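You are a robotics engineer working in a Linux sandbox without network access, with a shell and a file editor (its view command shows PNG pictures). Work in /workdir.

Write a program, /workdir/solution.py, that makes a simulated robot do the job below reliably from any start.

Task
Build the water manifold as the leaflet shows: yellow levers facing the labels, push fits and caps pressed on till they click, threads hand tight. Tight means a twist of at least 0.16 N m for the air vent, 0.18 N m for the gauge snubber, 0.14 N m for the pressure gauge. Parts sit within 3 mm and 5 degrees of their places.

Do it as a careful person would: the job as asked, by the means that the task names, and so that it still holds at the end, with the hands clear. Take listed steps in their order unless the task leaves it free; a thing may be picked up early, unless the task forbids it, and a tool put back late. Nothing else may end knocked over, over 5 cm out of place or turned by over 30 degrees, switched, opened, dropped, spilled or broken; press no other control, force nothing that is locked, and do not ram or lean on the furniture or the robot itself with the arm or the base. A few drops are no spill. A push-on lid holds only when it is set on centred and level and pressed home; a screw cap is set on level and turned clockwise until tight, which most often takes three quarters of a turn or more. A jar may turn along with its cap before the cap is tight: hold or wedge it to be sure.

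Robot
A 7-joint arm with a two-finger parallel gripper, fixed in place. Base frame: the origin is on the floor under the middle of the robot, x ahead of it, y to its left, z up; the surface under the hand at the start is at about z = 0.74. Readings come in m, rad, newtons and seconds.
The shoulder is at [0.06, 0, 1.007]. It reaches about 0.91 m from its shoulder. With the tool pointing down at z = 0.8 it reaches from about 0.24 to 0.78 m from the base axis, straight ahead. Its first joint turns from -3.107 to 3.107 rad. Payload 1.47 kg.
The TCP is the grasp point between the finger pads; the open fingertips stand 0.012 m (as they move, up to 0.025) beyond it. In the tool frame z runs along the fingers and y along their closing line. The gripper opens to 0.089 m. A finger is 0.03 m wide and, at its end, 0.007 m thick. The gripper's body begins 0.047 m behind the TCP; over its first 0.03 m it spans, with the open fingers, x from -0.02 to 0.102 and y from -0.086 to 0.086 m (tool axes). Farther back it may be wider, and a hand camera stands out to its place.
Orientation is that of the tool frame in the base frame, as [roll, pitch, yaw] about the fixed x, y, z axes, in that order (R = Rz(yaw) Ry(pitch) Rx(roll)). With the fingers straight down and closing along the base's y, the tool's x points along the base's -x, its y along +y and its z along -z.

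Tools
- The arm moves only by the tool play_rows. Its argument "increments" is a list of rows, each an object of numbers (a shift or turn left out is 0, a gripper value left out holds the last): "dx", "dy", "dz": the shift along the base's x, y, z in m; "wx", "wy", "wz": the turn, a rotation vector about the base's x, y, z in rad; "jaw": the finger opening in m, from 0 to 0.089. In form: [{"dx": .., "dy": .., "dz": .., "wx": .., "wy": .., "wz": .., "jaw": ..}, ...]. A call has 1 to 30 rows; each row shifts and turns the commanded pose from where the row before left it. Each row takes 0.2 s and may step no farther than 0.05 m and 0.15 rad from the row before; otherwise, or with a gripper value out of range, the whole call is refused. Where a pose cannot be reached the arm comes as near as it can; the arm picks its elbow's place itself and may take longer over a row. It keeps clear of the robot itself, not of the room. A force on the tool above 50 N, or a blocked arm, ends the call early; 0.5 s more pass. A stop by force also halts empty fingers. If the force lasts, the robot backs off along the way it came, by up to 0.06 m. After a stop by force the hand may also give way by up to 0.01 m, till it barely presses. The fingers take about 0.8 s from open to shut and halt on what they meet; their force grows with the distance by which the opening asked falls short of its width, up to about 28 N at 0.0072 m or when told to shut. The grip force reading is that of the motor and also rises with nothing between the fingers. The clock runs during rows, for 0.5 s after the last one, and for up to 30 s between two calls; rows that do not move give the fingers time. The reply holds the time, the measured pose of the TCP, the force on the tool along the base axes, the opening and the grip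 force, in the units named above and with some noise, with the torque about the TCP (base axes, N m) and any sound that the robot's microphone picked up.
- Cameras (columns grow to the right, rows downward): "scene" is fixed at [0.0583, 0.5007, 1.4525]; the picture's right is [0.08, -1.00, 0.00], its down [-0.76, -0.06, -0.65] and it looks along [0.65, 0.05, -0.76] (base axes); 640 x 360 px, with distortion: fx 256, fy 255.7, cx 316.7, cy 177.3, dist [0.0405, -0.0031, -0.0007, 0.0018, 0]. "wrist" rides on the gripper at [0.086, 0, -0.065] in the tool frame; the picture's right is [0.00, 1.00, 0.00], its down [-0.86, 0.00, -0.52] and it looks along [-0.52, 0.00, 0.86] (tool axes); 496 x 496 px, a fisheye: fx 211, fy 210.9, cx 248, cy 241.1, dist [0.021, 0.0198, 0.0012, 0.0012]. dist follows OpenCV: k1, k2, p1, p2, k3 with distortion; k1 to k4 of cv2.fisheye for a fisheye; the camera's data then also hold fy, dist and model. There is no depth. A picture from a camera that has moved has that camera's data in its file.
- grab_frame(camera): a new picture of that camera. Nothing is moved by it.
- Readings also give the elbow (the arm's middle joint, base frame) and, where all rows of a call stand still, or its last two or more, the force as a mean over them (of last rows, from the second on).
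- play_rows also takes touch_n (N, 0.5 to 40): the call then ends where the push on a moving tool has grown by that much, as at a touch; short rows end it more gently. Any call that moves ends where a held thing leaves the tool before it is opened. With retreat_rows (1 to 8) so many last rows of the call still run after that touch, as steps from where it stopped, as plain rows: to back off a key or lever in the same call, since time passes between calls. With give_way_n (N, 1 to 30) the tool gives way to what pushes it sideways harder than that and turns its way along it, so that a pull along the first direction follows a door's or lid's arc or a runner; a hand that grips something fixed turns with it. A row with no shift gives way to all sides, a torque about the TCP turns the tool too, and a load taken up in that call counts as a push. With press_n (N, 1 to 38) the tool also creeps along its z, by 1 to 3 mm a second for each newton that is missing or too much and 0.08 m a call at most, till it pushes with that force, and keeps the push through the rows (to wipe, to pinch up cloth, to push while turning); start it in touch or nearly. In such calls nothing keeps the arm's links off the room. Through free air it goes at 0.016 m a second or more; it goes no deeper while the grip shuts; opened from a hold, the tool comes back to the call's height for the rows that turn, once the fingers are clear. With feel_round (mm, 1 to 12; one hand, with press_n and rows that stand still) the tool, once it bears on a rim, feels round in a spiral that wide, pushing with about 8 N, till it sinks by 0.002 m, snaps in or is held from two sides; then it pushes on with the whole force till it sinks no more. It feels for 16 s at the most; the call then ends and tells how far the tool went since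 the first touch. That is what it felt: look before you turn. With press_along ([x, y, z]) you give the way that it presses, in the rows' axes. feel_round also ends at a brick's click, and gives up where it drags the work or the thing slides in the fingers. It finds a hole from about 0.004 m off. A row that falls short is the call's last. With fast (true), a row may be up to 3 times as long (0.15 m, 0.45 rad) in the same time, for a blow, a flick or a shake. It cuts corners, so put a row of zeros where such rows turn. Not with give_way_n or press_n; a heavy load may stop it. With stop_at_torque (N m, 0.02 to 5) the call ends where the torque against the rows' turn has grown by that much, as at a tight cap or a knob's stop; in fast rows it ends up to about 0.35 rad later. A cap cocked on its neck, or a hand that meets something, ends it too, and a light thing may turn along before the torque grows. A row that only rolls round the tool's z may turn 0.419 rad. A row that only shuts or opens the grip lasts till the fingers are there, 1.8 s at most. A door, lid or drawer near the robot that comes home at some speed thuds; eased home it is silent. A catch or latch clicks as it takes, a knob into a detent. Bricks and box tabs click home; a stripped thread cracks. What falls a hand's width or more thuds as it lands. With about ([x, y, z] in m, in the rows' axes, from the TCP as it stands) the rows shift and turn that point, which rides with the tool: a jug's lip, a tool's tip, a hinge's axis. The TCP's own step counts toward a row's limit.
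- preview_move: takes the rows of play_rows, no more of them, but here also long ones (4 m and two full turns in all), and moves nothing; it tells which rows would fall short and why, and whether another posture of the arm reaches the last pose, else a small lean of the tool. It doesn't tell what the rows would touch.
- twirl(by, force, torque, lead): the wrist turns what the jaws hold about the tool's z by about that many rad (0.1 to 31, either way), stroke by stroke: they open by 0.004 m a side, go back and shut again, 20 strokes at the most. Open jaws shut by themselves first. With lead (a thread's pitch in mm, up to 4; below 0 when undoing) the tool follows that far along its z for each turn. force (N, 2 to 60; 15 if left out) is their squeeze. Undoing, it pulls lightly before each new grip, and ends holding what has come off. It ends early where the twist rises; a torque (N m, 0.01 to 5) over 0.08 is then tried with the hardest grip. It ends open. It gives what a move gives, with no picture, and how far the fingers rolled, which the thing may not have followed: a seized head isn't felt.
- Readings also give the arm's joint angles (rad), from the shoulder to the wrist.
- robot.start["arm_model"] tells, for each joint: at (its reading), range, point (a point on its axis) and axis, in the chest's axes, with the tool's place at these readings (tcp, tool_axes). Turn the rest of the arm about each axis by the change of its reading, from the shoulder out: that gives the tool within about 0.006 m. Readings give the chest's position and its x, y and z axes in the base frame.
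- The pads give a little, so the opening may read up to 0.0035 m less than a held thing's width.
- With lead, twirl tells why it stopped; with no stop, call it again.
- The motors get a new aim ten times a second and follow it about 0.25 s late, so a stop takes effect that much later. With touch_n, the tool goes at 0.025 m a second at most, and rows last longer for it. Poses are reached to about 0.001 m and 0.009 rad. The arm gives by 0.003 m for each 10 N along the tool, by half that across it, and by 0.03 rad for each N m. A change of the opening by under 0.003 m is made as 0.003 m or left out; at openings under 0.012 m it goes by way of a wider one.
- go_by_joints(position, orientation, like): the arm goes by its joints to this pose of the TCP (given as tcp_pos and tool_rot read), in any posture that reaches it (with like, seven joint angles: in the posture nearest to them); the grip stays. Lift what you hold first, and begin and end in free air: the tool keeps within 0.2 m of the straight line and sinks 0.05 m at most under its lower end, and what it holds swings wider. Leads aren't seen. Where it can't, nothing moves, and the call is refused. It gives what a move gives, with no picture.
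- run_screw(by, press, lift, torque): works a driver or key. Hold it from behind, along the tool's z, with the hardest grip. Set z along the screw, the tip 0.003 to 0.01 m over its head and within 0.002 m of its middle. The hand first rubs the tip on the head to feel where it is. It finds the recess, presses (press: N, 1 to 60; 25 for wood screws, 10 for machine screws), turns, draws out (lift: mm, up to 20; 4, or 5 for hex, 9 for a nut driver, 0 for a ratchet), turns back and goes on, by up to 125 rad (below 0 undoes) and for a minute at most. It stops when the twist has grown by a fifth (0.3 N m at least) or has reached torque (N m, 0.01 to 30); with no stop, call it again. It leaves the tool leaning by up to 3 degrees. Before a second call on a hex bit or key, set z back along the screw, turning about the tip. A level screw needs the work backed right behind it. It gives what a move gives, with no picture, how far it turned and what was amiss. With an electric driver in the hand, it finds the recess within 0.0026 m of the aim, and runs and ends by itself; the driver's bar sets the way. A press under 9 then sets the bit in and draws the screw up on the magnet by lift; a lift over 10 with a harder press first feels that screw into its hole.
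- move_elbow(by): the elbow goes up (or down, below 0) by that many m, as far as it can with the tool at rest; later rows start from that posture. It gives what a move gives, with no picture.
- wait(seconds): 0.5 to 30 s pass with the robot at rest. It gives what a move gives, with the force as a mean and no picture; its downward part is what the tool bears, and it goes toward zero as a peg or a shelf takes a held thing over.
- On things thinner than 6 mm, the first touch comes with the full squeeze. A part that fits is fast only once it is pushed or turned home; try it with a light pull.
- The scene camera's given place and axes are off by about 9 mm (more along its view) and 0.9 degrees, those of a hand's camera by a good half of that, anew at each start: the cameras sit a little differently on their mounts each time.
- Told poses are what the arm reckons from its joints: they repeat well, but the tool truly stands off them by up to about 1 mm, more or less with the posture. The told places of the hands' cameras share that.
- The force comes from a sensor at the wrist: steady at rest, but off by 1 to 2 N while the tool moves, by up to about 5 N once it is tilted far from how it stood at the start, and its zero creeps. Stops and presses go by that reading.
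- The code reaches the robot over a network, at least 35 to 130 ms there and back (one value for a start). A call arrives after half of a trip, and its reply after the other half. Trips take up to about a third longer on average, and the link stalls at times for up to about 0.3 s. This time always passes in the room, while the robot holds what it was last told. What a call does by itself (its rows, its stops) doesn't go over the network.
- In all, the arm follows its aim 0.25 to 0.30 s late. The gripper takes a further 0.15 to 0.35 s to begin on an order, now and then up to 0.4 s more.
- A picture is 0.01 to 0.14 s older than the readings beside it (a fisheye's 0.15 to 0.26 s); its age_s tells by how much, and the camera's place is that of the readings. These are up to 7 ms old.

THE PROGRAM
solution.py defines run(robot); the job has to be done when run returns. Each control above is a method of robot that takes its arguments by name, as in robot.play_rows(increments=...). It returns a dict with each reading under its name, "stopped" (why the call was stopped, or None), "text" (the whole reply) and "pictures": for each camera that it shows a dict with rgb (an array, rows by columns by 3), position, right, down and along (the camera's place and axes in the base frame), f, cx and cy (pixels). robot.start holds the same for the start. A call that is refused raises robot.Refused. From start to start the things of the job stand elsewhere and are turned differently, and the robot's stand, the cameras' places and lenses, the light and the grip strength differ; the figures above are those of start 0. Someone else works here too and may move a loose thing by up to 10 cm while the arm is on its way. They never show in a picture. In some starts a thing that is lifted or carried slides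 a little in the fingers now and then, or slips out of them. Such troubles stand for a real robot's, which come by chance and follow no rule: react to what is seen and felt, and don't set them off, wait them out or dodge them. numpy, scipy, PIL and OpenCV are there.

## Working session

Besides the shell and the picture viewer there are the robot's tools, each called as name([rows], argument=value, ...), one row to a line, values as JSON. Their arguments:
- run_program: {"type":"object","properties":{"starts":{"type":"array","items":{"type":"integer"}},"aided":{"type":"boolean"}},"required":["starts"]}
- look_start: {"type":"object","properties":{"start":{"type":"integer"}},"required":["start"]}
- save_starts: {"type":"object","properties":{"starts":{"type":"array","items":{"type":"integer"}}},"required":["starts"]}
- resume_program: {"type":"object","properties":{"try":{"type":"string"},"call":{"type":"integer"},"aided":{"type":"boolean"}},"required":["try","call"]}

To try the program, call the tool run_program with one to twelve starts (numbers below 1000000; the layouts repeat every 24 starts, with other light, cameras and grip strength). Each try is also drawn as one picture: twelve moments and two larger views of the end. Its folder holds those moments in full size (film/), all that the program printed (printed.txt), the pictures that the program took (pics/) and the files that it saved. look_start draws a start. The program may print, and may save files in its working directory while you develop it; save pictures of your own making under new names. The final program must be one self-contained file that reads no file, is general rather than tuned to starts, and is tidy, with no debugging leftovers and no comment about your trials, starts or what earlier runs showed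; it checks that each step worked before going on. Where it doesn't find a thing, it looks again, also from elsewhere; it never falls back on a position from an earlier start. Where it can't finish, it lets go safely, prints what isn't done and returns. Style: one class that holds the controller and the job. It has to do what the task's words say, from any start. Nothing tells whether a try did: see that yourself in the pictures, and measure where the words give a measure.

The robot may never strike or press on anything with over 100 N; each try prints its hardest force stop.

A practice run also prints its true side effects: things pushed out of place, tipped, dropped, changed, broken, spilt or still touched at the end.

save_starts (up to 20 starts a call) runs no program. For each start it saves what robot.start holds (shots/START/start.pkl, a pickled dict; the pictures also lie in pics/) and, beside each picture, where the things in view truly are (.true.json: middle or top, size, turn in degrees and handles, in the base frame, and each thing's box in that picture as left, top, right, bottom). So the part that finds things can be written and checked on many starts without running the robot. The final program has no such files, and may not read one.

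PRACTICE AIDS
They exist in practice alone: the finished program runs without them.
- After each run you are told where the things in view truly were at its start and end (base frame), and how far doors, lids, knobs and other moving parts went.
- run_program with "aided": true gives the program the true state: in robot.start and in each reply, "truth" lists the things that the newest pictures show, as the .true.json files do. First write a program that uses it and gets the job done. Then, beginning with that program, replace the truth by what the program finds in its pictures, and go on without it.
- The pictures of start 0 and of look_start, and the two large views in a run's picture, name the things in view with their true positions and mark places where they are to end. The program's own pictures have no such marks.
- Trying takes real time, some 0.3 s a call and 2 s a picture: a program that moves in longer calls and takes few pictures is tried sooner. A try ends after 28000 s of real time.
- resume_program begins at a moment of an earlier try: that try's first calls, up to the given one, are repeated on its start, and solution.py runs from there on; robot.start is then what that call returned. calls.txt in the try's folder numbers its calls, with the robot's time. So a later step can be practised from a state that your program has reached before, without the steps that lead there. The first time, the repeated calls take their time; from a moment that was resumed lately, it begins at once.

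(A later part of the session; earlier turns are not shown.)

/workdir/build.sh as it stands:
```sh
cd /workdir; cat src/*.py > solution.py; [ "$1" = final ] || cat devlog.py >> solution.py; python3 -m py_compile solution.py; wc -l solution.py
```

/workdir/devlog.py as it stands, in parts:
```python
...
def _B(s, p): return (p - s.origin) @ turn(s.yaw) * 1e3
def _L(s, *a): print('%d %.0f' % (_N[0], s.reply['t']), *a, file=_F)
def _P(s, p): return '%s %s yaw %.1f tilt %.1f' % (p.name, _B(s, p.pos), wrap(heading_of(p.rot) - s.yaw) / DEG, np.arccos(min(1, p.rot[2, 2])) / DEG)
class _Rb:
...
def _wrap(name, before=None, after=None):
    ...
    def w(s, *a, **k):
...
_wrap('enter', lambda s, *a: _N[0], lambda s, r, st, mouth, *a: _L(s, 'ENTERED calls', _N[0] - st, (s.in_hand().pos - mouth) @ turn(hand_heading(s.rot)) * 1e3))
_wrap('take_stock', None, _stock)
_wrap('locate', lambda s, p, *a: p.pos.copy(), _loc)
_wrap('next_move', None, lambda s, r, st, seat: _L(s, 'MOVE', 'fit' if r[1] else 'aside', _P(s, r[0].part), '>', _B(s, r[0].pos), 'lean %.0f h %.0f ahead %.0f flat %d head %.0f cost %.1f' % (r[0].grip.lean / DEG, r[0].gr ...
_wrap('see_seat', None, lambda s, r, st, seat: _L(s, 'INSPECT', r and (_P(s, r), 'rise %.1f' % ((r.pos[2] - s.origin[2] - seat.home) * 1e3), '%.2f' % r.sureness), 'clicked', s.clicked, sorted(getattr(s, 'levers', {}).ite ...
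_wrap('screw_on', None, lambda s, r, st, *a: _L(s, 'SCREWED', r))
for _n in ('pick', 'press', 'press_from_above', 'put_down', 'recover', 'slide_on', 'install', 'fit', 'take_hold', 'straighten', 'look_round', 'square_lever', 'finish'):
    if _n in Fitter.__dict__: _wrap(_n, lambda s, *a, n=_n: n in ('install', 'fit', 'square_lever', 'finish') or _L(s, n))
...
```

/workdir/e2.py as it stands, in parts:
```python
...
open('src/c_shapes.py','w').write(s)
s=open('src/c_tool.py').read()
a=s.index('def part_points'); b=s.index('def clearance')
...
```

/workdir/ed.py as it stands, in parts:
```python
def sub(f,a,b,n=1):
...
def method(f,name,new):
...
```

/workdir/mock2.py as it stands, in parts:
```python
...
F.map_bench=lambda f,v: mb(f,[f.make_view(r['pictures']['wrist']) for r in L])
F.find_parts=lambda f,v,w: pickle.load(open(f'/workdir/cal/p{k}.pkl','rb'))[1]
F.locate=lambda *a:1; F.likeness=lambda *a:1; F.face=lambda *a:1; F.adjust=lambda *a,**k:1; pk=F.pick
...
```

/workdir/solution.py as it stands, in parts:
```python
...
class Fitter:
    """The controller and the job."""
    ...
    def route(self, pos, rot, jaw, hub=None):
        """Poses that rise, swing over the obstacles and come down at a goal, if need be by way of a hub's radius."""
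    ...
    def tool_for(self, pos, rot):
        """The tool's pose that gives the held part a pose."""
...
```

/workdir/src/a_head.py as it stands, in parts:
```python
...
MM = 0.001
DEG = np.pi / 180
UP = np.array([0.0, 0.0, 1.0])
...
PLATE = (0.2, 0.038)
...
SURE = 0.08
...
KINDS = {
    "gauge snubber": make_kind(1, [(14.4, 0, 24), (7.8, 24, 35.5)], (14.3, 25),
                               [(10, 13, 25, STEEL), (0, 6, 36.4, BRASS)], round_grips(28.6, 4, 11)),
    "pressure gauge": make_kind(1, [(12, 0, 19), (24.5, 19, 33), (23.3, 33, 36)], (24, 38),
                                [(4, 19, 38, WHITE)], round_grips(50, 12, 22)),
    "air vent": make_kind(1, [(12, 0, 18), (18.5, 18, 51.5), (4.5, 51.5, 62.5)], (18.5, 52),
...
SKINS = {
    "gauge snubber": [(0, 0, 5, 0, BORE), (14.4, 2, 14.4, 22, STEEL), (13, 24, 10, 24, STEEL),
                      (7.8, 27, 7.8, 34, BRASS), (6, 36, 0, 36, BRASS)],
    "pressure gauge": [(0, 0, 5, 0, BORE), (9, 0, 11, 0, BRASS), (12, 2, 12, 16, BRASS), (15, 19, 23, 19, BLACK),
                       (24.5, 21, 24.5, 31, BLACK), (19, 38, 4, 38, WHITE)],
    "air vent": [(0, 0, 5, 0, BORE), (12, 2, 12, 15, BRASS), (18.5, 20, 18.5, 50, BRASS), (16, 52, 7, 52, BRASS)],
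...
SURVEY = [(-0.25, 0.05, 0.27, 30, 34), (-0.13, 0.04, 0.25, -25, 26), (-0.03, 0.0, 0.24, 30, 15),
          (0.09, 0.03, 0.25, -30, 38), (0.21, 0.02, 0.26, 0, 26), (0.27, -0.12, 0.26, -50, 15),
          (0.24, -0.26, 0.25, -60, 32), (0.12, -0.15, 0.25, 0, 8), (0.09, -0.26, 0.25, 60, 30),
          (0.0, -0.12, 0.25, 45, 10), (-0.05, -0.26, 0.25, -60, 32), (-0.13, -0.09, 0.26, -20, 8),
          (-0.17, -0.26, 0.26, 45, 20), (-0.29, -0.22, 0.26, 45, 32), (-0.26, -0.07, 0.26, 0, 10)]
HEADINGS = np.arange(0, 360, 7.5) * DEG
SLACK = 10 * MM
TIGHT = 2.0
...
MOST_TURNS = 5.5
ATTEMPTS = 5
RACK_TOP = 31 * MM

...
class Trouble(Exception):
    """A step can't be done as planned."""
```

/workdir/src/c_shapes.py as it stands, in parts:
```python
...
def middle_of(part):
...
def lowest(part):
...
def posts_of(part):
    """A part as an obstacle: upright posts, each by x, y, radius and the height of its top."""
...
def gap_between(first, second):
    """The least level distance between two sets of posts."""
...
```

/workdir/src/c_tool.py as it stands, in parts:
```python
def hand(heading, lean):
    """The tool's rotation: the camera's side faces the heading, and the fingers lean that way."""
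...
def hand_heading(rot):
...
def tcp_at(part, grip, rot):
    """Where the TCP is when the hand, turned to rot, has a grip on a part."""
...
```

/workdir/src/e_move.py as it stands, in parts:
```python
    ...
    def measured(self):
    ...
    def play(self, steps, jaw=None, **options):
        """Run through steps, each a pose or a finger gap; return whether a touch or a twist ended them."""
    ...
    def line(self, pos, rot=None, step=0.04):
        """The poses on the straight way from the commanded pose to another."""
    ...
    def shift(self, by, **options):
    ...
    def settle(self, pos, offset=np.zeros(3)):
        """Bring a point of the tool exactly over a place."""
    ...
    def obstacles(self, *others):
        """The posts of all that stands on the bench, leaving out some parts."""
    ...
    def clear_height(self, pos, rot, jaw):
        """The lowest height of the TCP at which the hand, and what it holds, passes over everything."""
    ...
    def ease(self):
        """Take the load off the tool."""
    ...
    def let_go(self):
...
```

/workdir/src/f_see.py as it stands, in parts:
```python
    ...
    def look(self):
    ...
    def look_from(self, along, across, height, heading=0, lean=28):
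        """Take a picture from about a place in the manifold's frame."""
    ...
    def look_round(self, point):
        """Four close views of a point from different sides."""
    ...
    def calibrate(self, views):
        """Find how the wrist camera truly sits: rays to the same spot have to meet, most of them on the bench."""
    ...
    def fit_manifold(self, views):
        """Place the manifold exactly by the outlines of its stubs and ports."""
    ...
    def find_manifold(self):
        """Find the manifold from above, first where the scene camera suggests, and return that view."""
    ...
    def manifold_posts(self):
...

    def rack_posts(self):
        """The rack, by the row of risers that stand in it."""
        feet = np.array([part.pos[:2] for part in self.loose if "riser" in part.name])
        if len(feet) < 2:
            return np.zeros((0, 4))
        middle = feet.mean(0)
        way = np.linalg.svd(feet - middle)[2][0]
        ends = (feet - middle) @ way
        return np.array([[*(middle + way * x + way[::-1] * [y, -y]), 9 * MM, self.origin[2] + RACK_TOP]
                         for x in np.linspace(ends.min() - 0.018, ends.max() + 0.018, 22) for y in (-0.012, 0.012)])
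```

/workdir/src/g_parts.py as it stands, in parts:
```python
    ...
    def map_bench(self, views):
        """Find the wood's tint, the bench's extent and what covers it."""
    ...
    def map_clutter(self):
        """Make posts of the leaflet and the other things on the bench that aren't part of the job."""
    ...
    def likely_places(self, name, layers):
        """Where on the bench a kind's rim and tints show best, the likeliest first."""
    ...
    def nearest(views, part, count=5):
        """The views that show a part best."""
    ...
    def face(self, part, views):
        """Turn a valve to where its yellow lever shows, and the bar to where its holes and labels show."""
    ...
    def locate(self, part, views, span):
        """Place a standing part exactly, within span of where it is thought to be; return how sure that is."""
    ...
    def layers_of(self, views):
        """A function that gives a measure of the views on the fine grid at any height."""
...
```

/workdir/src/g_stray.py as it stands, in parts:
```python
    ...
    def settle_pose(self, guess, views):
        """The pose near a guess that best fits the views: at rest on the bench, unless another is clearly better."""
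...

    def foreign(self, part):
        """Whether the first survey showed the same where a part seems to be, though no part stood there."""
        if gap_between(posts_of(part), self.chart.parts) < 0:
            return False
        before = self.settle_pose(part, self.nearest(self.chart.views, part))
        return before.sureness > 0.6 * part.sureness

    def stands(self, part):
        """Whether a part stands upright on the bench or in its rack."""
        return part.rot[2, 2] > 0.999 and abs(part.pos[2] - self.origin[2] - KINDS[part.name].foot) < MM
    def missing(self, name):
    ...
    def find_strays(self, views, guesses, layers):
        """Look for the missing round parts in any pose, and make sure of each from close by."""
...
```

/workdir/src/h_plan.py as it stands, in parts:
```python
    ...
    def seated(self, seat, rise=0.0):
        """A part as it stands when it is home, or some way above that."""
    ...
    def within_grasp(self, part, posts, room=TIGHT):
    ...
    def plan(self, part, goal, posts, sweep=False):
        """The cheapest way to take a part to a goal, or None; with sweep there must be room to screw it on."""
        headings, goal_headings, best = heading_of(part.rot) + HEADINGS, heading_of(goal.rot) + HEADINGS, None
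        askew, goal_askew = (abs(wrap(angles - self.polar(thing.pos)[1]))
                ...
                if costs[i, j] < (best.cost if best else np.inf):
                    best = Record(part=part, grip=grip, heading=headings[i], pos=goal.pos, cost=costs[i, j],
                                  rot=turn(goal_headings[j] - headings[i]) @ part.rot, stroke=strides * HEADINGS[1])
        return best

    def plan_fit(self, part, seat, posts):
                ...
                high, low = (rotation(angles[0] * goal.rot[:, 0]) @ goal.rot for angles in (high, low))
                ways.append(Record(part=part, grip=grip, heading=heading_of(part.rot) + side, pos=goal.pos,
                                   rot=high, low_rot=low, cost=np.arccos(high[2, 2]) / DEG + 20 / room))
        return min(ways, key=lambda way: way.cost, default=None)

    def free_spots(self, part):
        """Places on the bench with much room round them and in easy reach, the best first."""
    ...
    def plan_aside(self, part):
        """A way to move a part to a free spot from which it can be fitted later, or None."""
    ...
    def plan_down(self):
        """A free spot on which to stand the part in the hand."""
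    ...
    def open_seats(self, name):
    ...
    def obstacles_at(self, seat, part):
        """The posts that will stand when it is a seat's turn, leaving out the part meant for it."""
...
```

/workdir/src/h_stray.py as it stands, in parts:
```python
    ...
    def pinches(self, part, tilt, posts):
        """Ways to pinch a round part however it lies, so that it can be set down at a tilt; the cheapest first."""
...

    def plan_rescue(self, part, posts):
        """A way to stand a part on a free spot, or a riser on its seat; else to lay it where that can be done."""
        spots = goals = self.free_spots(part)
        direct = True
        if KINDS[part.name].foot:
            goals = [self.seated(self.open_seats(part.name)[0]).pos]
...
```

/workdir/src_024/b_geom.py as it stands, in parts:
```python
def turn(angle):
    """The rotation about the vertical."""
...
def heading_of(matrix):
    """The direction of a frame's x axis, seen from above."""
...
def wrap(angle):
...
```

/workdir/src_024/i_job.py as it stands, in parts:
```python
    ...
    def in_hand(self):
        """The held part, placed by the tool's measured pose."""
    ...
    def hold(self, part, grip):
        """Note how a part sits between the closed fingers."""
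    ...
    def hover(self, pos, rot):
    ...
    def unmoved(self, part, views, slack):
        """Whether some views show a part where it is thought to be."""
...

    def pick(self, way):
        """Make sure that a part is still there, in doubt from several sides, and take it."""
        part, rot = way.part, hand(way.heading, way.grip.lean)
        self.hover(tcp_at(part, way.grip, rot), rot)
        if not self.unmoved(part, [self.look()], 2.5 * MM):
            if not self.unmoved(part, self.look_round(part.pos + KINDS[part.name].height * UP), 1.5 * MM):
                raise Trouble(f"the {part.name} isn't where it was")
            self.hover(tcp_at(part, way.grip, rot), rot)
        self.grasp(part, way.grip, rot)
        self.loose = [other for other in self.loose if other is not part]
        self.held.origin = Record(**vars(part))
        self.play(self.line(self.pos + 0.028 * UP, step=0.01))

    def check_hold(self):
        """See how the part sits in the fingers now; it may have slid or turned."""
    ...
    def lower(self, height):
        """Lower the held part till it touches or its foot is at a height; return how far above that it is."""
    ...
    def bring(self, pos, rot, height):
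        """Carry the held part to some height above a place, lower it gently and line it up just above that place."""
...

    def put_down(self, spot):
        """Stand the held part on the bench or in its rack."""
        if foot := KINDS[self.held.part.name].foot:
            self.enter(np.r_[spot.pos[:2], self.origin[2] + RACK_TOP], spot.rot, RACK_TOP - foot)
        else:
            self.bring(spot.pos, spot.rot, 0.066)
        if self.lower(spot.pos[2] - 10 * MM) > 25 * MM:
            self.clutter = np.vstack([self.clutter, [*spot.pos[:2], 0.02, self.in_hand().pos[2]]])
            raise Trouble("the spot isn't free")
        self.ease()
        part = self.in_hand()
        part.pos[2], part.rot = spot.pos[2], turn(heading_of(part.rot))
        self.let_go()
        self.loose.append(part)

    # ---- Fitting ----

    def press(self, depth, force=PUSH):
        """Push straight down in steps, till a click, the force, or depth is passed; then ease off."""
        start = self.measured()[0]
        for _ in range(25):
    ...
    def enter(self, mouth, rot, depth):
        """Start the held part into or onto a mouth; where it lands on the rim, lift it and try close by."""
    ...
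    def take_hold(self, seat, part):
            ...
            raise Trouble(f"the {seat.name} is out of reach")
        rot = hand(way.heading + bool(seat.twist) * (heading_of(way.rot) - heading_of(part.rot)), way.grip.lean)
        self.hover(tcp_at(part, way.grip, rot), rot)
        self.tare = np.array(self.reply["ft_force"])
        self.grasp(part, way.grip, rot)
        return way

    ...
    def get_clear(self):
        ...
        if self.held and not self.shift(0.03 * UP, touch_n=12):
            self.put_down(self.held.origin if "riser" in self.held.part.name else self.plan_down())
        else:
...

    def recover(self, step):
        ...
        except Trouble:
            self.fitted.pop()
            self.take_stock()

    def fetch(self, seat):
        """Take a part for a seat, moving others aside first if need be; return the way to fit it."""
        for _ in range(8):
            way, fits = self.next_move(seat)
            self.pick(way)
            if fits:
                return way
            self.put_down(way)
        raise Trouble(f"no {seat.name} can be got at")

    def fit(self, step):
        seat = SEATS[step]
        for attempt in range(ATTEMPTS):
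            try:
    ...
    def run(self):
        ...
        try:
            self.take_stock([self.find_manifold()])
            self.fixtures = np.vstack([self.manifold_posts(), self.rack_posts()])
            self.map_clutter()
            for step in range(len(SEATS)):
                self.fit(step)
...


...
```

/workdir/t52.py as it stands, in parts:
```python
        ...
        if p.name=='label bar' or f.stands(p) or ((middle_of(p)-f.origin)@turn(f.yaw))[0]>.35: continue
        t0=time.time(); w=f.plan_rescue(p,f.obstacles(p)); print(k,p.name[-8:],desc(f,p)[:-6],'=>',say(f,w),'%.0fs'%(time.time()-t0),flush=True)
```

```bash
cd /workdir; cp -r src src_pre025; cat > e1.py <<'EOF'
from ed import *
# ---- ways carry tcp and tool
sub('h_plan','''                    best = Record(part=part, grip=grip, heading=headings[i], pos=goal.pos, cost=costs[i, j],
                                  rot=turn(goal_headings[j] - headings[i]) @ part.rot, stroke=strides * HEADINGS[1])''',
'''                    best = make_way(part, grip, headings[i], pos=goal.pos, cost=costs[i, j], stroke=strides * HEADINGS[1],
                                    rot=turn(goal_headings[j] - headings[i]) @ part.rot)''')
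sub('h_plan','''                ways.append(Record(part=part, grip=grip, heading=heading_of(part.rot) + side, pos=goal.pos,
                                   rot=high, low_rot=low, cost=np.arccos(high[2, 2]) / DEG + 20 / room))''',
'''                ways.append(make_way(part, grip, heading_of(part.rot) + side, pos=goal.pos, rot=high, low_rot=low,
                                     cost=np.arccos(high[2, 2]) / DEG + 20 / room))''')
s=open('src/c_tool.py').read()
s=s.rstrip('\n')+'''


def make_way(part, grip, heading, **goal):
    """A way to move a part: the tool's pose that takes it, and the pose that the part is to get."""
    tool = hand(heading, grip.lean)
    return Record(part=part, grip=grip, tcp=tcp_at(part, grip, tool), tool=tool, **goal)
'''
open('src/c_tool.py','w').write(s)
method('i_job','grasp','''
    def grasp(self, part, grip, pos, rot):
        """From above a part, go down to a pose and close the fingers on it."""
        gap = grip.width + SLACK
        above = np.r_[pos[:2], min(self.pos[2], self.clear_height(pos, rot, gap) - 0.01)]
        self.play(self.line(above, rot) + [gap], gap)
        self.settle(pos)
        if self.shift((pos[2] - self.measured()[0][2]) * UP, touch_n=5) and self.measured()[0][2] > pos[2] + 3 * MM:
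            raise Trouble(f"the hand met something on its way to the {part.name}")
        self.play([0.0])
        if not grip.least - 3.5 * MM < self.reply["finger_gap"] < grip.width + 3.5 * MM:
            raise Trouble(f"the fingers didn't get the {part.name}")
        self.hold(part, grip)
''')
method('i_job','pick','''
    def pick(self, way):
        """Make sure that a part is still there, in doubt from several sides, and take it."""
        part = way.part
        self.hover(way.tcp, way.tool)
        if not way.grip.pinch and not self.unmoved(part, [self.look()], 2.5 * MM):
            if not self.unmoved(part, self.look_round(part.pos + KINDS[part.name].height * UP), 1.5 * MM):
                raise Trouble(f"the {part.name} isn't where it was")
            self.hover(way.tcp, way.tool)
        self.grasp(part, way.grip, way.tcp, way.tool)
        self.loose = [other for other in self.loose if other is not part]
        self.held.origin = Record(**vars(part))
        self.play(self.line(self.pos + 0.028 * UP, step=0.01))
''')
method('i_job','put_down','''
    def put_down(self, spot):
        """Set the held part on the bench or in its rack; one that was pinched has to be looked for afterwards."""
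        foot, pinched = KINDS[self.held.part.name].foot, self.held.grip.pinch
        if foot and not pinched:
            self.enter(np.r_[spot.pos[:2], self.origin[2] + RACK_TOP], spot.rot, RACK_TOP - foot)
        else:
            self.bring(spot.pos, spot.rot, 0.066)
        if self.lower(spot.pos[2] - 10 * MM) > 25 * MM:
            self.clutter = np.vstack([self.clutter, [*middle_of(self.in_hand())[:2], 0.02, lowest(self.in_hand())]])
            raise Trouble("the spot isn't free")
        self.ease()
        part = self.in_hand()
        self.let_go()
        if pinched:
            self.play(self.line(self.pos + 0.08 * UP, step=0.015))
        else:
            part.pos[2], part.rot = spot.pos[2], turn(heading_of(part.rot))
            self.loose.append(part)
''')
sub('i_job','''        rot = hand(way.heading + bool(seat.twist) * (heading_of(way.rot) - heading_of(part.rot)), way.grip.lean)
        self.hover(tcp_at(part, way.grip, rot), rot)
        self.tare = np.array(self.reply["ft_force"])
        self.grasp(part, way.grip, rot)
''','''        rot = turn(heading_of(way.rot) - heading_of(part.rot)) @ way.tool if seat.twist else way.tool
        pos = tcp_at(part, way.grip, rot)
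        self.hover(pos, rot)
        self.tare = np.array(self.reply["ft_force"])
        self.grasp(part, way.grip, pos, rot)
''')
method('i_job','take_stock','''
    def surveys(self, *views):
        """Views of the whole bench; then, if more are wanted, these and as many from other places."""
        for aside, turned in ((0.0, 0), (0.04, -35)):
            views = [*views, *(self.look_from(x + aside, y + aside, z, heading + turned * np.sign(heading or 1), lean)
                               for x, y, z, heading, lean in SURVEY[::-1 if turned else 1])]
            yield views
            if not any(map(self.missing, KINDS)):
                return

    def take_stock(self):
        """Find the manifold, the parts and whatever else stands on the bench."""
        for views in self.surveys(self.find_manifold()):
            if not self.chart:
                self.calibrate(views)
                if self.fit_manifold(views) < SURE:
                    raise Trouble("the manifold's stubs aren't to be seen")
                self.map_bench(views)
            self.loose = []
            self.loose = self.find_parts(views, self.layers_of(views))
        self.chart.parts = [Record(**vars(part)) for part in self.loose]
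        self.fixtures = np.vstack([self.manifold_posts(), self.rack_posts()])
        self.map_clutter()

    def look_again(self):
        """See which parts still stand where they stood, and search for the others."""
        for number, views in enumerate(self.surveys()):
            kept = [number > 0 or self.stands(part) and self.unmoved(part, self.nearest(views, part), 1.5 * MM)
                    for part in self.loose]
            guesses = [part for part, keep in zip(self.loose, kept) if not keep]
            self.loose, layers = list(itertools.compress(self.loose, kept)), self.layers_of(views)
            found = self.find_parts(views, layers)
            self.loose += [part for part in found if part.name not in SKINS]
            self.find_strays(views, [part for part in guesses + found if part.name in SKINS], layers)
        rack = self.rack_posts()
        if len(rack) and max(gap_between(post[None], self.fixtures) for post in rack) > 0:
            self.fixtures = np.vstack([self.manifold_posts(), rack])
''')
sub('i_job','''            self.put_down(self.held.origin if "riser" in self.held.part.name else self.plan_down())''',
'''            back = self.held.grip.pinch or KINDS[self.held.part.name].foot
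            self.put_down(self.held.origin if back else self.plan_down())''')
sub('i_job','''            self.fitted.pop()
            self.take_stock()''','''            self.fitted.pop()
            self.look_again()''')
method('i_job','fetch','''
    def fetch(self, seat):
        """Take a part for a seat, standing parts up or moving them aside first if need be; return the way to fit it."""
        for _ in range(MOST_MOVES):
            way = self.next_move(seat)
            self.pick(way)
            if np.linalg.norm((way.pos - self.seated(seat).pos)[:2]) < 3 * MM:
                return way
            self.put_down(way)
            if way.grip.pinch:
                self.look_again()
        raise Trouble(f"no {seat.name} can be got at")
''')
sub('i_job','''            self.take_stock([self.find_manifold()])
            self.fixtures = np.vstack([self.manifold_posts(), self.rack_posts()])
            self.map_clutter()
''','''            self.take_stock()
''')
sub('a_head','ATTEMPTS = 5\n','ATTEMPTS = 6\nMOST_MOVES = 12\n')
sub('f_see' if 'def rack_posts' in open('src/f_see.py').read() else 'g_parts','''if "riser" in part.name])''','''if KINDS[part.name].foot and self.stands(part)])''')
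method('g_parts','find_parts','''
    def find_parts(self, views, layers):
        """Those of the missing parts that stand upright in the views."""
        candidates = []
        for name in filter(self.missing, KINDS):
            for pos in self.likely_places(name, layers)[:7 if name == "label bar" else KINDS[name].count + 3]:
                part = Record(name=name, pos=pos, rot=np.eye(3))
                if name == "label bar":
                    self.face(part, views)
                part.sureness = self.locate(part, views, 3 * MM)
                candidates.append(part)
        parts = []
        for part in sorted(candidates, key=lambda candidate: -candidate.sureness):
            if (part.sureness > SURE and sum(other.name == part.name for other in parts) < self.missing(part.name)
                    and (abs((part.pos - self.origin) @ turn(self.yaw))[:2] > PLATE).any()
                    and all(gap_between(posts_of(part), posts_of(other)) > -4 * MM for other in parts + self.loose)):
                parts.append(part)
                if part.name == "valve":
                    self.face(part, self.nearest(views, part))
        return parts
''')
method('g_stray','foreign','''
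    def foreign(self, part):
        """Whether the first survey showed the same where a part seems to be, though all of its kind stood elsewhere."""
        if (sum(other.name == part.name for other in self.chart.parts) < KINDS[part.name].count
                or any(gap_between(posts_of(part), posts_of(other)) < 0 for other in self.chart.parts)):
            return False
        before = self.settle_pose(part, self.nearest(self.chart.views, part))
        return before.sureness > 0.6 * part.sureness
''')
method('h_plan','next_move','''
    def plan_clearing(self, part):
        """A way to move a neighbour aside so that the hand gets at a part, or None."""
        def frees(group):
            posts = self.obstacles(part, *group)
            return self.within_grasp(part, posts) if self.stands(part) else self.pinches(part, 90, posts)

        near = [other for other in self.loose if other is not part and not KINDS[other.name].foot and self.stands(other)
                and gap_between(posts_of(other), posts_of(part)) < 0.09]
        for count in (1, 2, 3) if frees(near) and not frees([]) else ():
            for group in filter(frees, itertools.combinations(near, count)):
                for other in group:
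                    if way := self.plan_aside(other):
                        return way
        return None

    def moves(self, seat):
        """Yield what may be done next, or None where there is no way to do it; the most pressing first."""
        standing = [part for part in self.loose if self.stands(part)]
        for part in self.loose:
            if not self.stands(part) and (part.name == seat.name or not KINDS[part.name].foot):
                yield self.plan_rescue(part) or self.plan_clearing(part)
        for part in standing:
            if not self.within_grasp(part, self.obstacles_at(self.open_seats(part.name)[-1], part), TIGHT + 1):
                yield part.name == seat.name and self.plan_fit(part, seat, self.obstacles(part)) or self.plan_aside(part)
        parts = [part for part in standing if part.name == seat.name]
        ways = [self.plan_fit(part, seat, self.obstacles(part)) for part in parts]
        yield min(filter(None, ways), key=lambda way: way.cost, default=None)
        yield from map(self.plan_aside, parts)
        yield from map(self.plan_clearing, parts)
        yield from (self.plan_rescue(part) for part in parts if part.name in SKINS)

    def next_move(self, seat):
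        """The way to fit a part on the seat, or else to move one first."""
        if way := next(filter(None, self.moves(seat)), None):
            return way
        raise Trouble(f"there is no {seat.name} within grasp")
''')
sub('h_stray','def plan_rescue(self, part, posts):','def plan_rescue(self, part):')
sub('h_stray','''        spots = goals = self.free_spots(part)
        direct = True
''','''        spots = goals = self.free_spots(part)
        posts, direct = self.obstacles(part), True
''')
sub('t52.py','f.plan_rescue(p,f.obstacles(p))','f.plan_rescue(p)')
# ---- logger
s=open('devlog.py').read()
import re
a=s.index("_wrap('next_move'"); b=s.index('\n',a)
s=s[:a]+'''def _move(s, w, st, seat):
    g = w.grip; _L(s, 'MOVE', _P(s, w.part), '>', _B(s, w.pos), 'tilt %.0f lean %.0f head %.0f cost %.1f' % (np.arccos(np.clip(w.rot[2, 2], -1, 1)) / DEG, np.arcsin(w.tool[2, 0]) / DEG, wrap(hand_heading(w.tool) - s.yaw - np.pi / 2) / DEG, w.cost),
        'PINCH end %.0f w %.0f' % (w.end_lean / DEG, g.width * 1e3) if g.pinch else 'h %.0f ahead %.0f flat %d' % (g.height * 1e3, g.ahead * 1e3, g.flat))
_wrap('next_move', None, _move)
def _again(s, r, st):
    _L(s, 'AGAIN %.0fs missing' % (_tm.time() - st[1]), {n: s.missing(n) for n in KINDS if s.missing(n)}, [_P(s, p) + ' %.2f' % p.sureness for p in s.loose if not any(p is q for q in st[0])])
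    with open('states.pkl', 'ab') as o: _pk.dump(dict(n=_N[0], **{a: b for a, b in vars(s).items() if a not in ('robot', 'chart', 'reply')}, chart=Record(**{a: b for a, b in vars(s.chart).items() if a not in ('views', 'tints')})), o)
_wrap('look_again', lambda s: (list(s.loose), _tm.time()), _again)'''+s[b:]
open('devlog.py','w').write(s)
EOF
python3 e1.py && sh build.sh && cat mock2.py | cut -c1-200 | head -40; cat rl.py | cut -c1-220
```

```text
1899 solution.py
# kinematic mock: perception is replaced by the stored survey's results
import sys,os,pickle,numpy as np
from scipy.spatial.transform import Rotation as Rot
from data import *
k=int(sys.argv[1]); L=load(k); os.makedirs('/tmp/m%d'%k,exist_ok=True); os.chdir('/tmp/m%d'%k)
if os.path.exists('pics.pkl'): os.remove('pics.pkl')
G={}; exec(compile(open('/workdir/solution.py').read(),'/workdir/solution.py','exec'),G); F=G['Fitter']; S={}
class Mock:
    class Refused(Exception): pass
    def __init__(s): s.start=L[0]['start']; s.p=np.array(s.start['tcp_pos']); s.R=Rot.from_euler('xyz',s.start['tool_rot']); s.g=.089; s.t=0; s.T=0; s.worst=1; s.miss=0
    def rep(s,text=''): return {**s.start,'t':s.t,'text':text,'tcp_pos':list(s.p),'tool_rot':list(s.R.as_euler('xyz')),'pictures':{},'finger_gap':s.g,'wrist_torque':[0,0,s.T]}
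    def play_rows(s,increments,**k):
        assert 1<=len(increments)<=30; f=S['f']; P=[];R=[]
        for w in increments:
            d=[w.get(a,0) for a in('dx','dy','dz')];r=[w.get(a,0) for a in('wx','wy','wz')]
            assert np.linalg.norm(d)<=.05 and np.linalg.norm(r)<=.15,w
            s.p=s.p+d; s.R=Rot.from_rotvec(r)*s.R; s.t+=.2 if 'touch_n' not in k else max(.2,np.linalg.norm(d)/.025); P.append(s.p);R.append(s.R.as_matrix())
            if 'jaw' in w: s.g=w['jaw'] or S['w']; s.t+=.8*(len(w)==1)
        ok=f.postures(np.array(P),np.array(R))[1]
        if not ok.all(): print('  unreachable',(~ok).sum(),'of',len(ok),'r',f.polar(np.array(P)[~ok])[0].round(2)[:3],'z',np.array(P)[~ok,2].round(2)[:3],len(f.fitted),f.held and f.held.part.name,np.r
        s.t+=.6; s.T=s.T+.5 if 'stop_at_torque' in k else s.T
        return s.rep('heard: snap' if f.held and len(increments)==1 and not k else '')
    def go_by_joints(s,position,orientation,like): s.p=np.array(position); s.R=Rot.from_euler('xyz',orientation); return s.rep()
    def wait(s,seconds): s.t+=seconds; return s.rep()
    def grab_frame(s,camera): return {'pictures':{camera:L[0]['pictures']['wrist']},'truth':[]}
init=F.__init__
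def ini(f,r): init(f,r); S['f']=f
F.__init__=ini
def cal(f,v): f.mount,f.origin,f.yaw=pickle.load(open(f'/workdir/cal/{k}.pkl','rb'))
F.calibrate=cal; F.fit_manifold=lambda f,v:1; mb=F.map_bench
F.map_bench=lambda f,v: mb(f,[f.make_view(r['pictures']['wrist']) for r in L])
F.find_parts=lambda f,v,w: pickle.load(open(f'/workdir/cal/p{k}.pkl','rb'))[1]
F.locate=lambda *a:1; F.likeness=lambda *a:1; F.face=lambda *a:1; F.adjust=lambda *a,**k:1; pk=F.pick
def pick(f,w): S['w']=w.grip.width; pk(f,w)
F.pick=pick
sq=F.square_lever
def square(f,seat):
    v=f.seated(seat); v.rot=G['turn'](.15)@v.rot; S['w']=.027; w=f.take_hold(seat,v); print('  square',len(f.fitted),round(w.grip.lean*57.3),round(w.grip.height*1e3),round((w.heading-f.yaw)*57.3%360),
F.square_lever=square
m=Mock(); G['run'](m); print('sim time',m.t)
# loads the pictures of a run
from dev import *
import cv2
def pics(run):
    L=[]
    with open(f'/workdir/runs/{run}/pics.pkl','rb') as o:
        while 1:
            try: r=pickle.load(o)
            except EOFError: break
            r['pic']['rgb']=cv2.imdecode(r['pic']['rgb'],1); L.append(r)
    return L
def state(r,last=None):
    f=blank(); s=last or r; f.mount,f.origin,f.yaw,f.wood=s['mount'],s['origin'],s['yaw'],s['wood']; f.reply=r['reply']; f.held=r['held']
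    return f,f.make_view(r['pic'])
def draw(view,sets,box=None,z=3):
    im=view.lens['rgb'][...,::-1].copy(); im=cv2.resize(im,None,fx=z,fy=z,interpolation=cv2.INTER_CUBIC)
    for pts,col in sets:
        for x,y in project(view,pts): cv2.circle(im,(int((x+.5)*z),int((y+.5)*z)),1,col,-1)
    if box: x0,y0,x1,y1=box; im=im[y0*z:y1*z,x0*z:x1*z]
    return im
def tile(ims,n,out='/workdir/v/a.png'):
    while len(ims)%n: ims.append(ims[0]*0)
    cv2.imwrite(out,np.vstack([np.hstack(ims[i:i+n]) for i in range(0,len(ims),n)]))
```

```bash
cd /workdir; for k in 96 98 99 100; do echo == $k; grep -n -B4 "left the tool" runs/024_start$k/trace.txt | cut -c1-210 | head -6; done; grep -l "left the tool" runs/0*/trace.txt | tr '\n' ' '
```

```text
== 96
== 98
332-    332 714.5 2  tcp [-39.2 -63.7 127.2] e [ 0.1 -0.2 -0.1] F [-0.4 -0.2  1.2] T 0.0 g 37.2 j3 0.5 
333-    333 717.3 2 {'touch_n': 5} tcp [-39.1 -63.5  70.2] e [ 0.2 -0.  -0.6] F [-0.3  0.1  1.2] T 0.01 g 37.2 j3 0.5 
334-    334 718.5 1  tcp [-39.2 -63.6  70.4] e [ 0.1 -0.1 -0.4] F [-0.6 -0.4  1.6] T 0.01 g 26.8 j3 0.5 
335-    335 719.7 3  foot [-41.6 -61.1  28.3] e [-0.2  0.2 -0.1] F [-0.3 -0.2 -0.3] T 0.0 g 26.8 j3 0.5 
336:    336 721.5 11  foot [-21.4 -46.  135.2] e [-67.5 -45.7  28.7] F [0.1 0.1 1.6] T 0.0 g 0.0 j3 0.5 ['heard: thud', 'stopped in row 5: the held thing left the tool; the commanded pose is now the measured on
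== 99
46-    55 124.6 1  tcp [ 225.1 -237.    89.1] e [-0.5 -0.2 -0.4] F [-0.3  0.5 -0.1] T -0.03 g 38.9 j3 0.2 
47-    56 127.5 2 {'touch_n': 5} tcp [ 225.5 -236.4   33.6] e [ 0.2 -0.1  0.3] F [0.1 0.3 0.8] T -0.01 g 38.9 j3 0.7 
48-    57 129.0 1  tcp [ 225.4 -236.3   33.6] e [0.2 0.1 0.3] F [0.3 0.7 1. ] T 0.0 g 28.8 j3 0.7 
49-    58 130.2 3  foot [ 226.9 -232.8   27.4] e [-0.9  0.7 -0.3] F [ 0.1  0.6 -0.8] T -0.03 g 28.8 j3 0.6 
50:    59 132.3 15  foot [ 222.9 -172.2   71.5] e [ -84.3 -160.3  -27. ] F [-0.4  0.2  0. ] T -0.01 g 0.0 j3 0.0 ['stopped in row 6: the held thing left the tool; the commanded pose is now the measured one']
== 100
198-    202 546.3 2  tcp [-11.3 -62.5  87.4] e [ 0.4 -0.2  0.3] F [1.1 0.2 2.7] T -0.01 g 25.8 j3 0.0 
199-    203 549.2 2 {'touch_n': 5} tcp [-11.3 -62.6  30.4] e [ 0.4 -0.3  0.1] F [ 1.5 -0.1  3. ] T 0.02 g 25.8 j3 0.0 
200-    204 550.8 1  tcp [-11.3 -62.6  30.4] e [ 0.4 -0.3  0.1] F [ 1.4 -0.2  3.3] T 0.02 g 16.7 j3 0.0 
201-    205 552.0 3  foot [-11.8 -52.1  27.8] e [ 0.   0.  -0.1] F [ 1.4 -0.2  2.8] T 0.01 g 16.7 j3 0.0 
202:    206 554.4 10  foot [-121.   -10.7  137.2] e [ 22.8 -38.3 -14.8] F [1.2 0.  2.6] T 0.0 g 0.0 j3 0.1 ['stopped in row 7: the held thing left the tool; the commanded pose is now the measured one']
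runs/019_start27/trace.txt runs/019_start29/trace.txt runs/020_start26/trace.txt runs/021_start50/trace.txt runs/021_start52/trace.txt runs/024_start100/trace.txt runs/024_start98/trace.txt runs/024_start99/trace.txt 
```

```bash
cd /workdir; cat > devslip.py <<'EOF'

# practice only: lets go of some parts on the way, to exercise the recovery
_ODDS = {'gauge snubber': .45, 'pressure gauge': .45, 'air vent': .45, 'vent cap': .5, 'valve': .2, 'red riser': .35, 'blue riser': .3, 'label bar': .5, 'test cap': .25}
_bring = Fitter.bring; _DONE = set(); _RNG = []
def _drop(s, pos, rot, height):
    if not _RNG: _RNG.append(np.random.default_rng(int(abs(s.robot.start['tcp_pos'][1]) * 1e5 + s.robot.start['pictures']['wrist']['rgb'].sum())))
    rng, step = _RNG[0], len(s.fitted)
    if step not in _DONE and pos[2] > s.origin[2] + .05:
        _DONE.add(step)
        if rng.random() < _ODDS[s.held.part.name]:
            poses = s.route(*s.tool_for(pos + height * UP, rot), 0.0); m = 1 + rng.integers(max(1, int(.8 * len(poses))))
            name, width = s.held.part.name, s.held.grip.width
            s.play(poses[:m]); _L(s, 'DROP', m, len(poses), _P(s, s.in_hand())); s.held = None
            s.play([(p + .01 * UP, r) for p, r in poses[m:m + 3]], width + .012); s.play([0.0])
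            raise Trouble('dropped the ' + name)
    return _bring(s, pos, rot, height)
Fitter.bring = _drop
EOF
sh build.sh; cat devslip.py >> solution.py; python3 -m py_compile solution.py
```

```text
1899 solution.py
```

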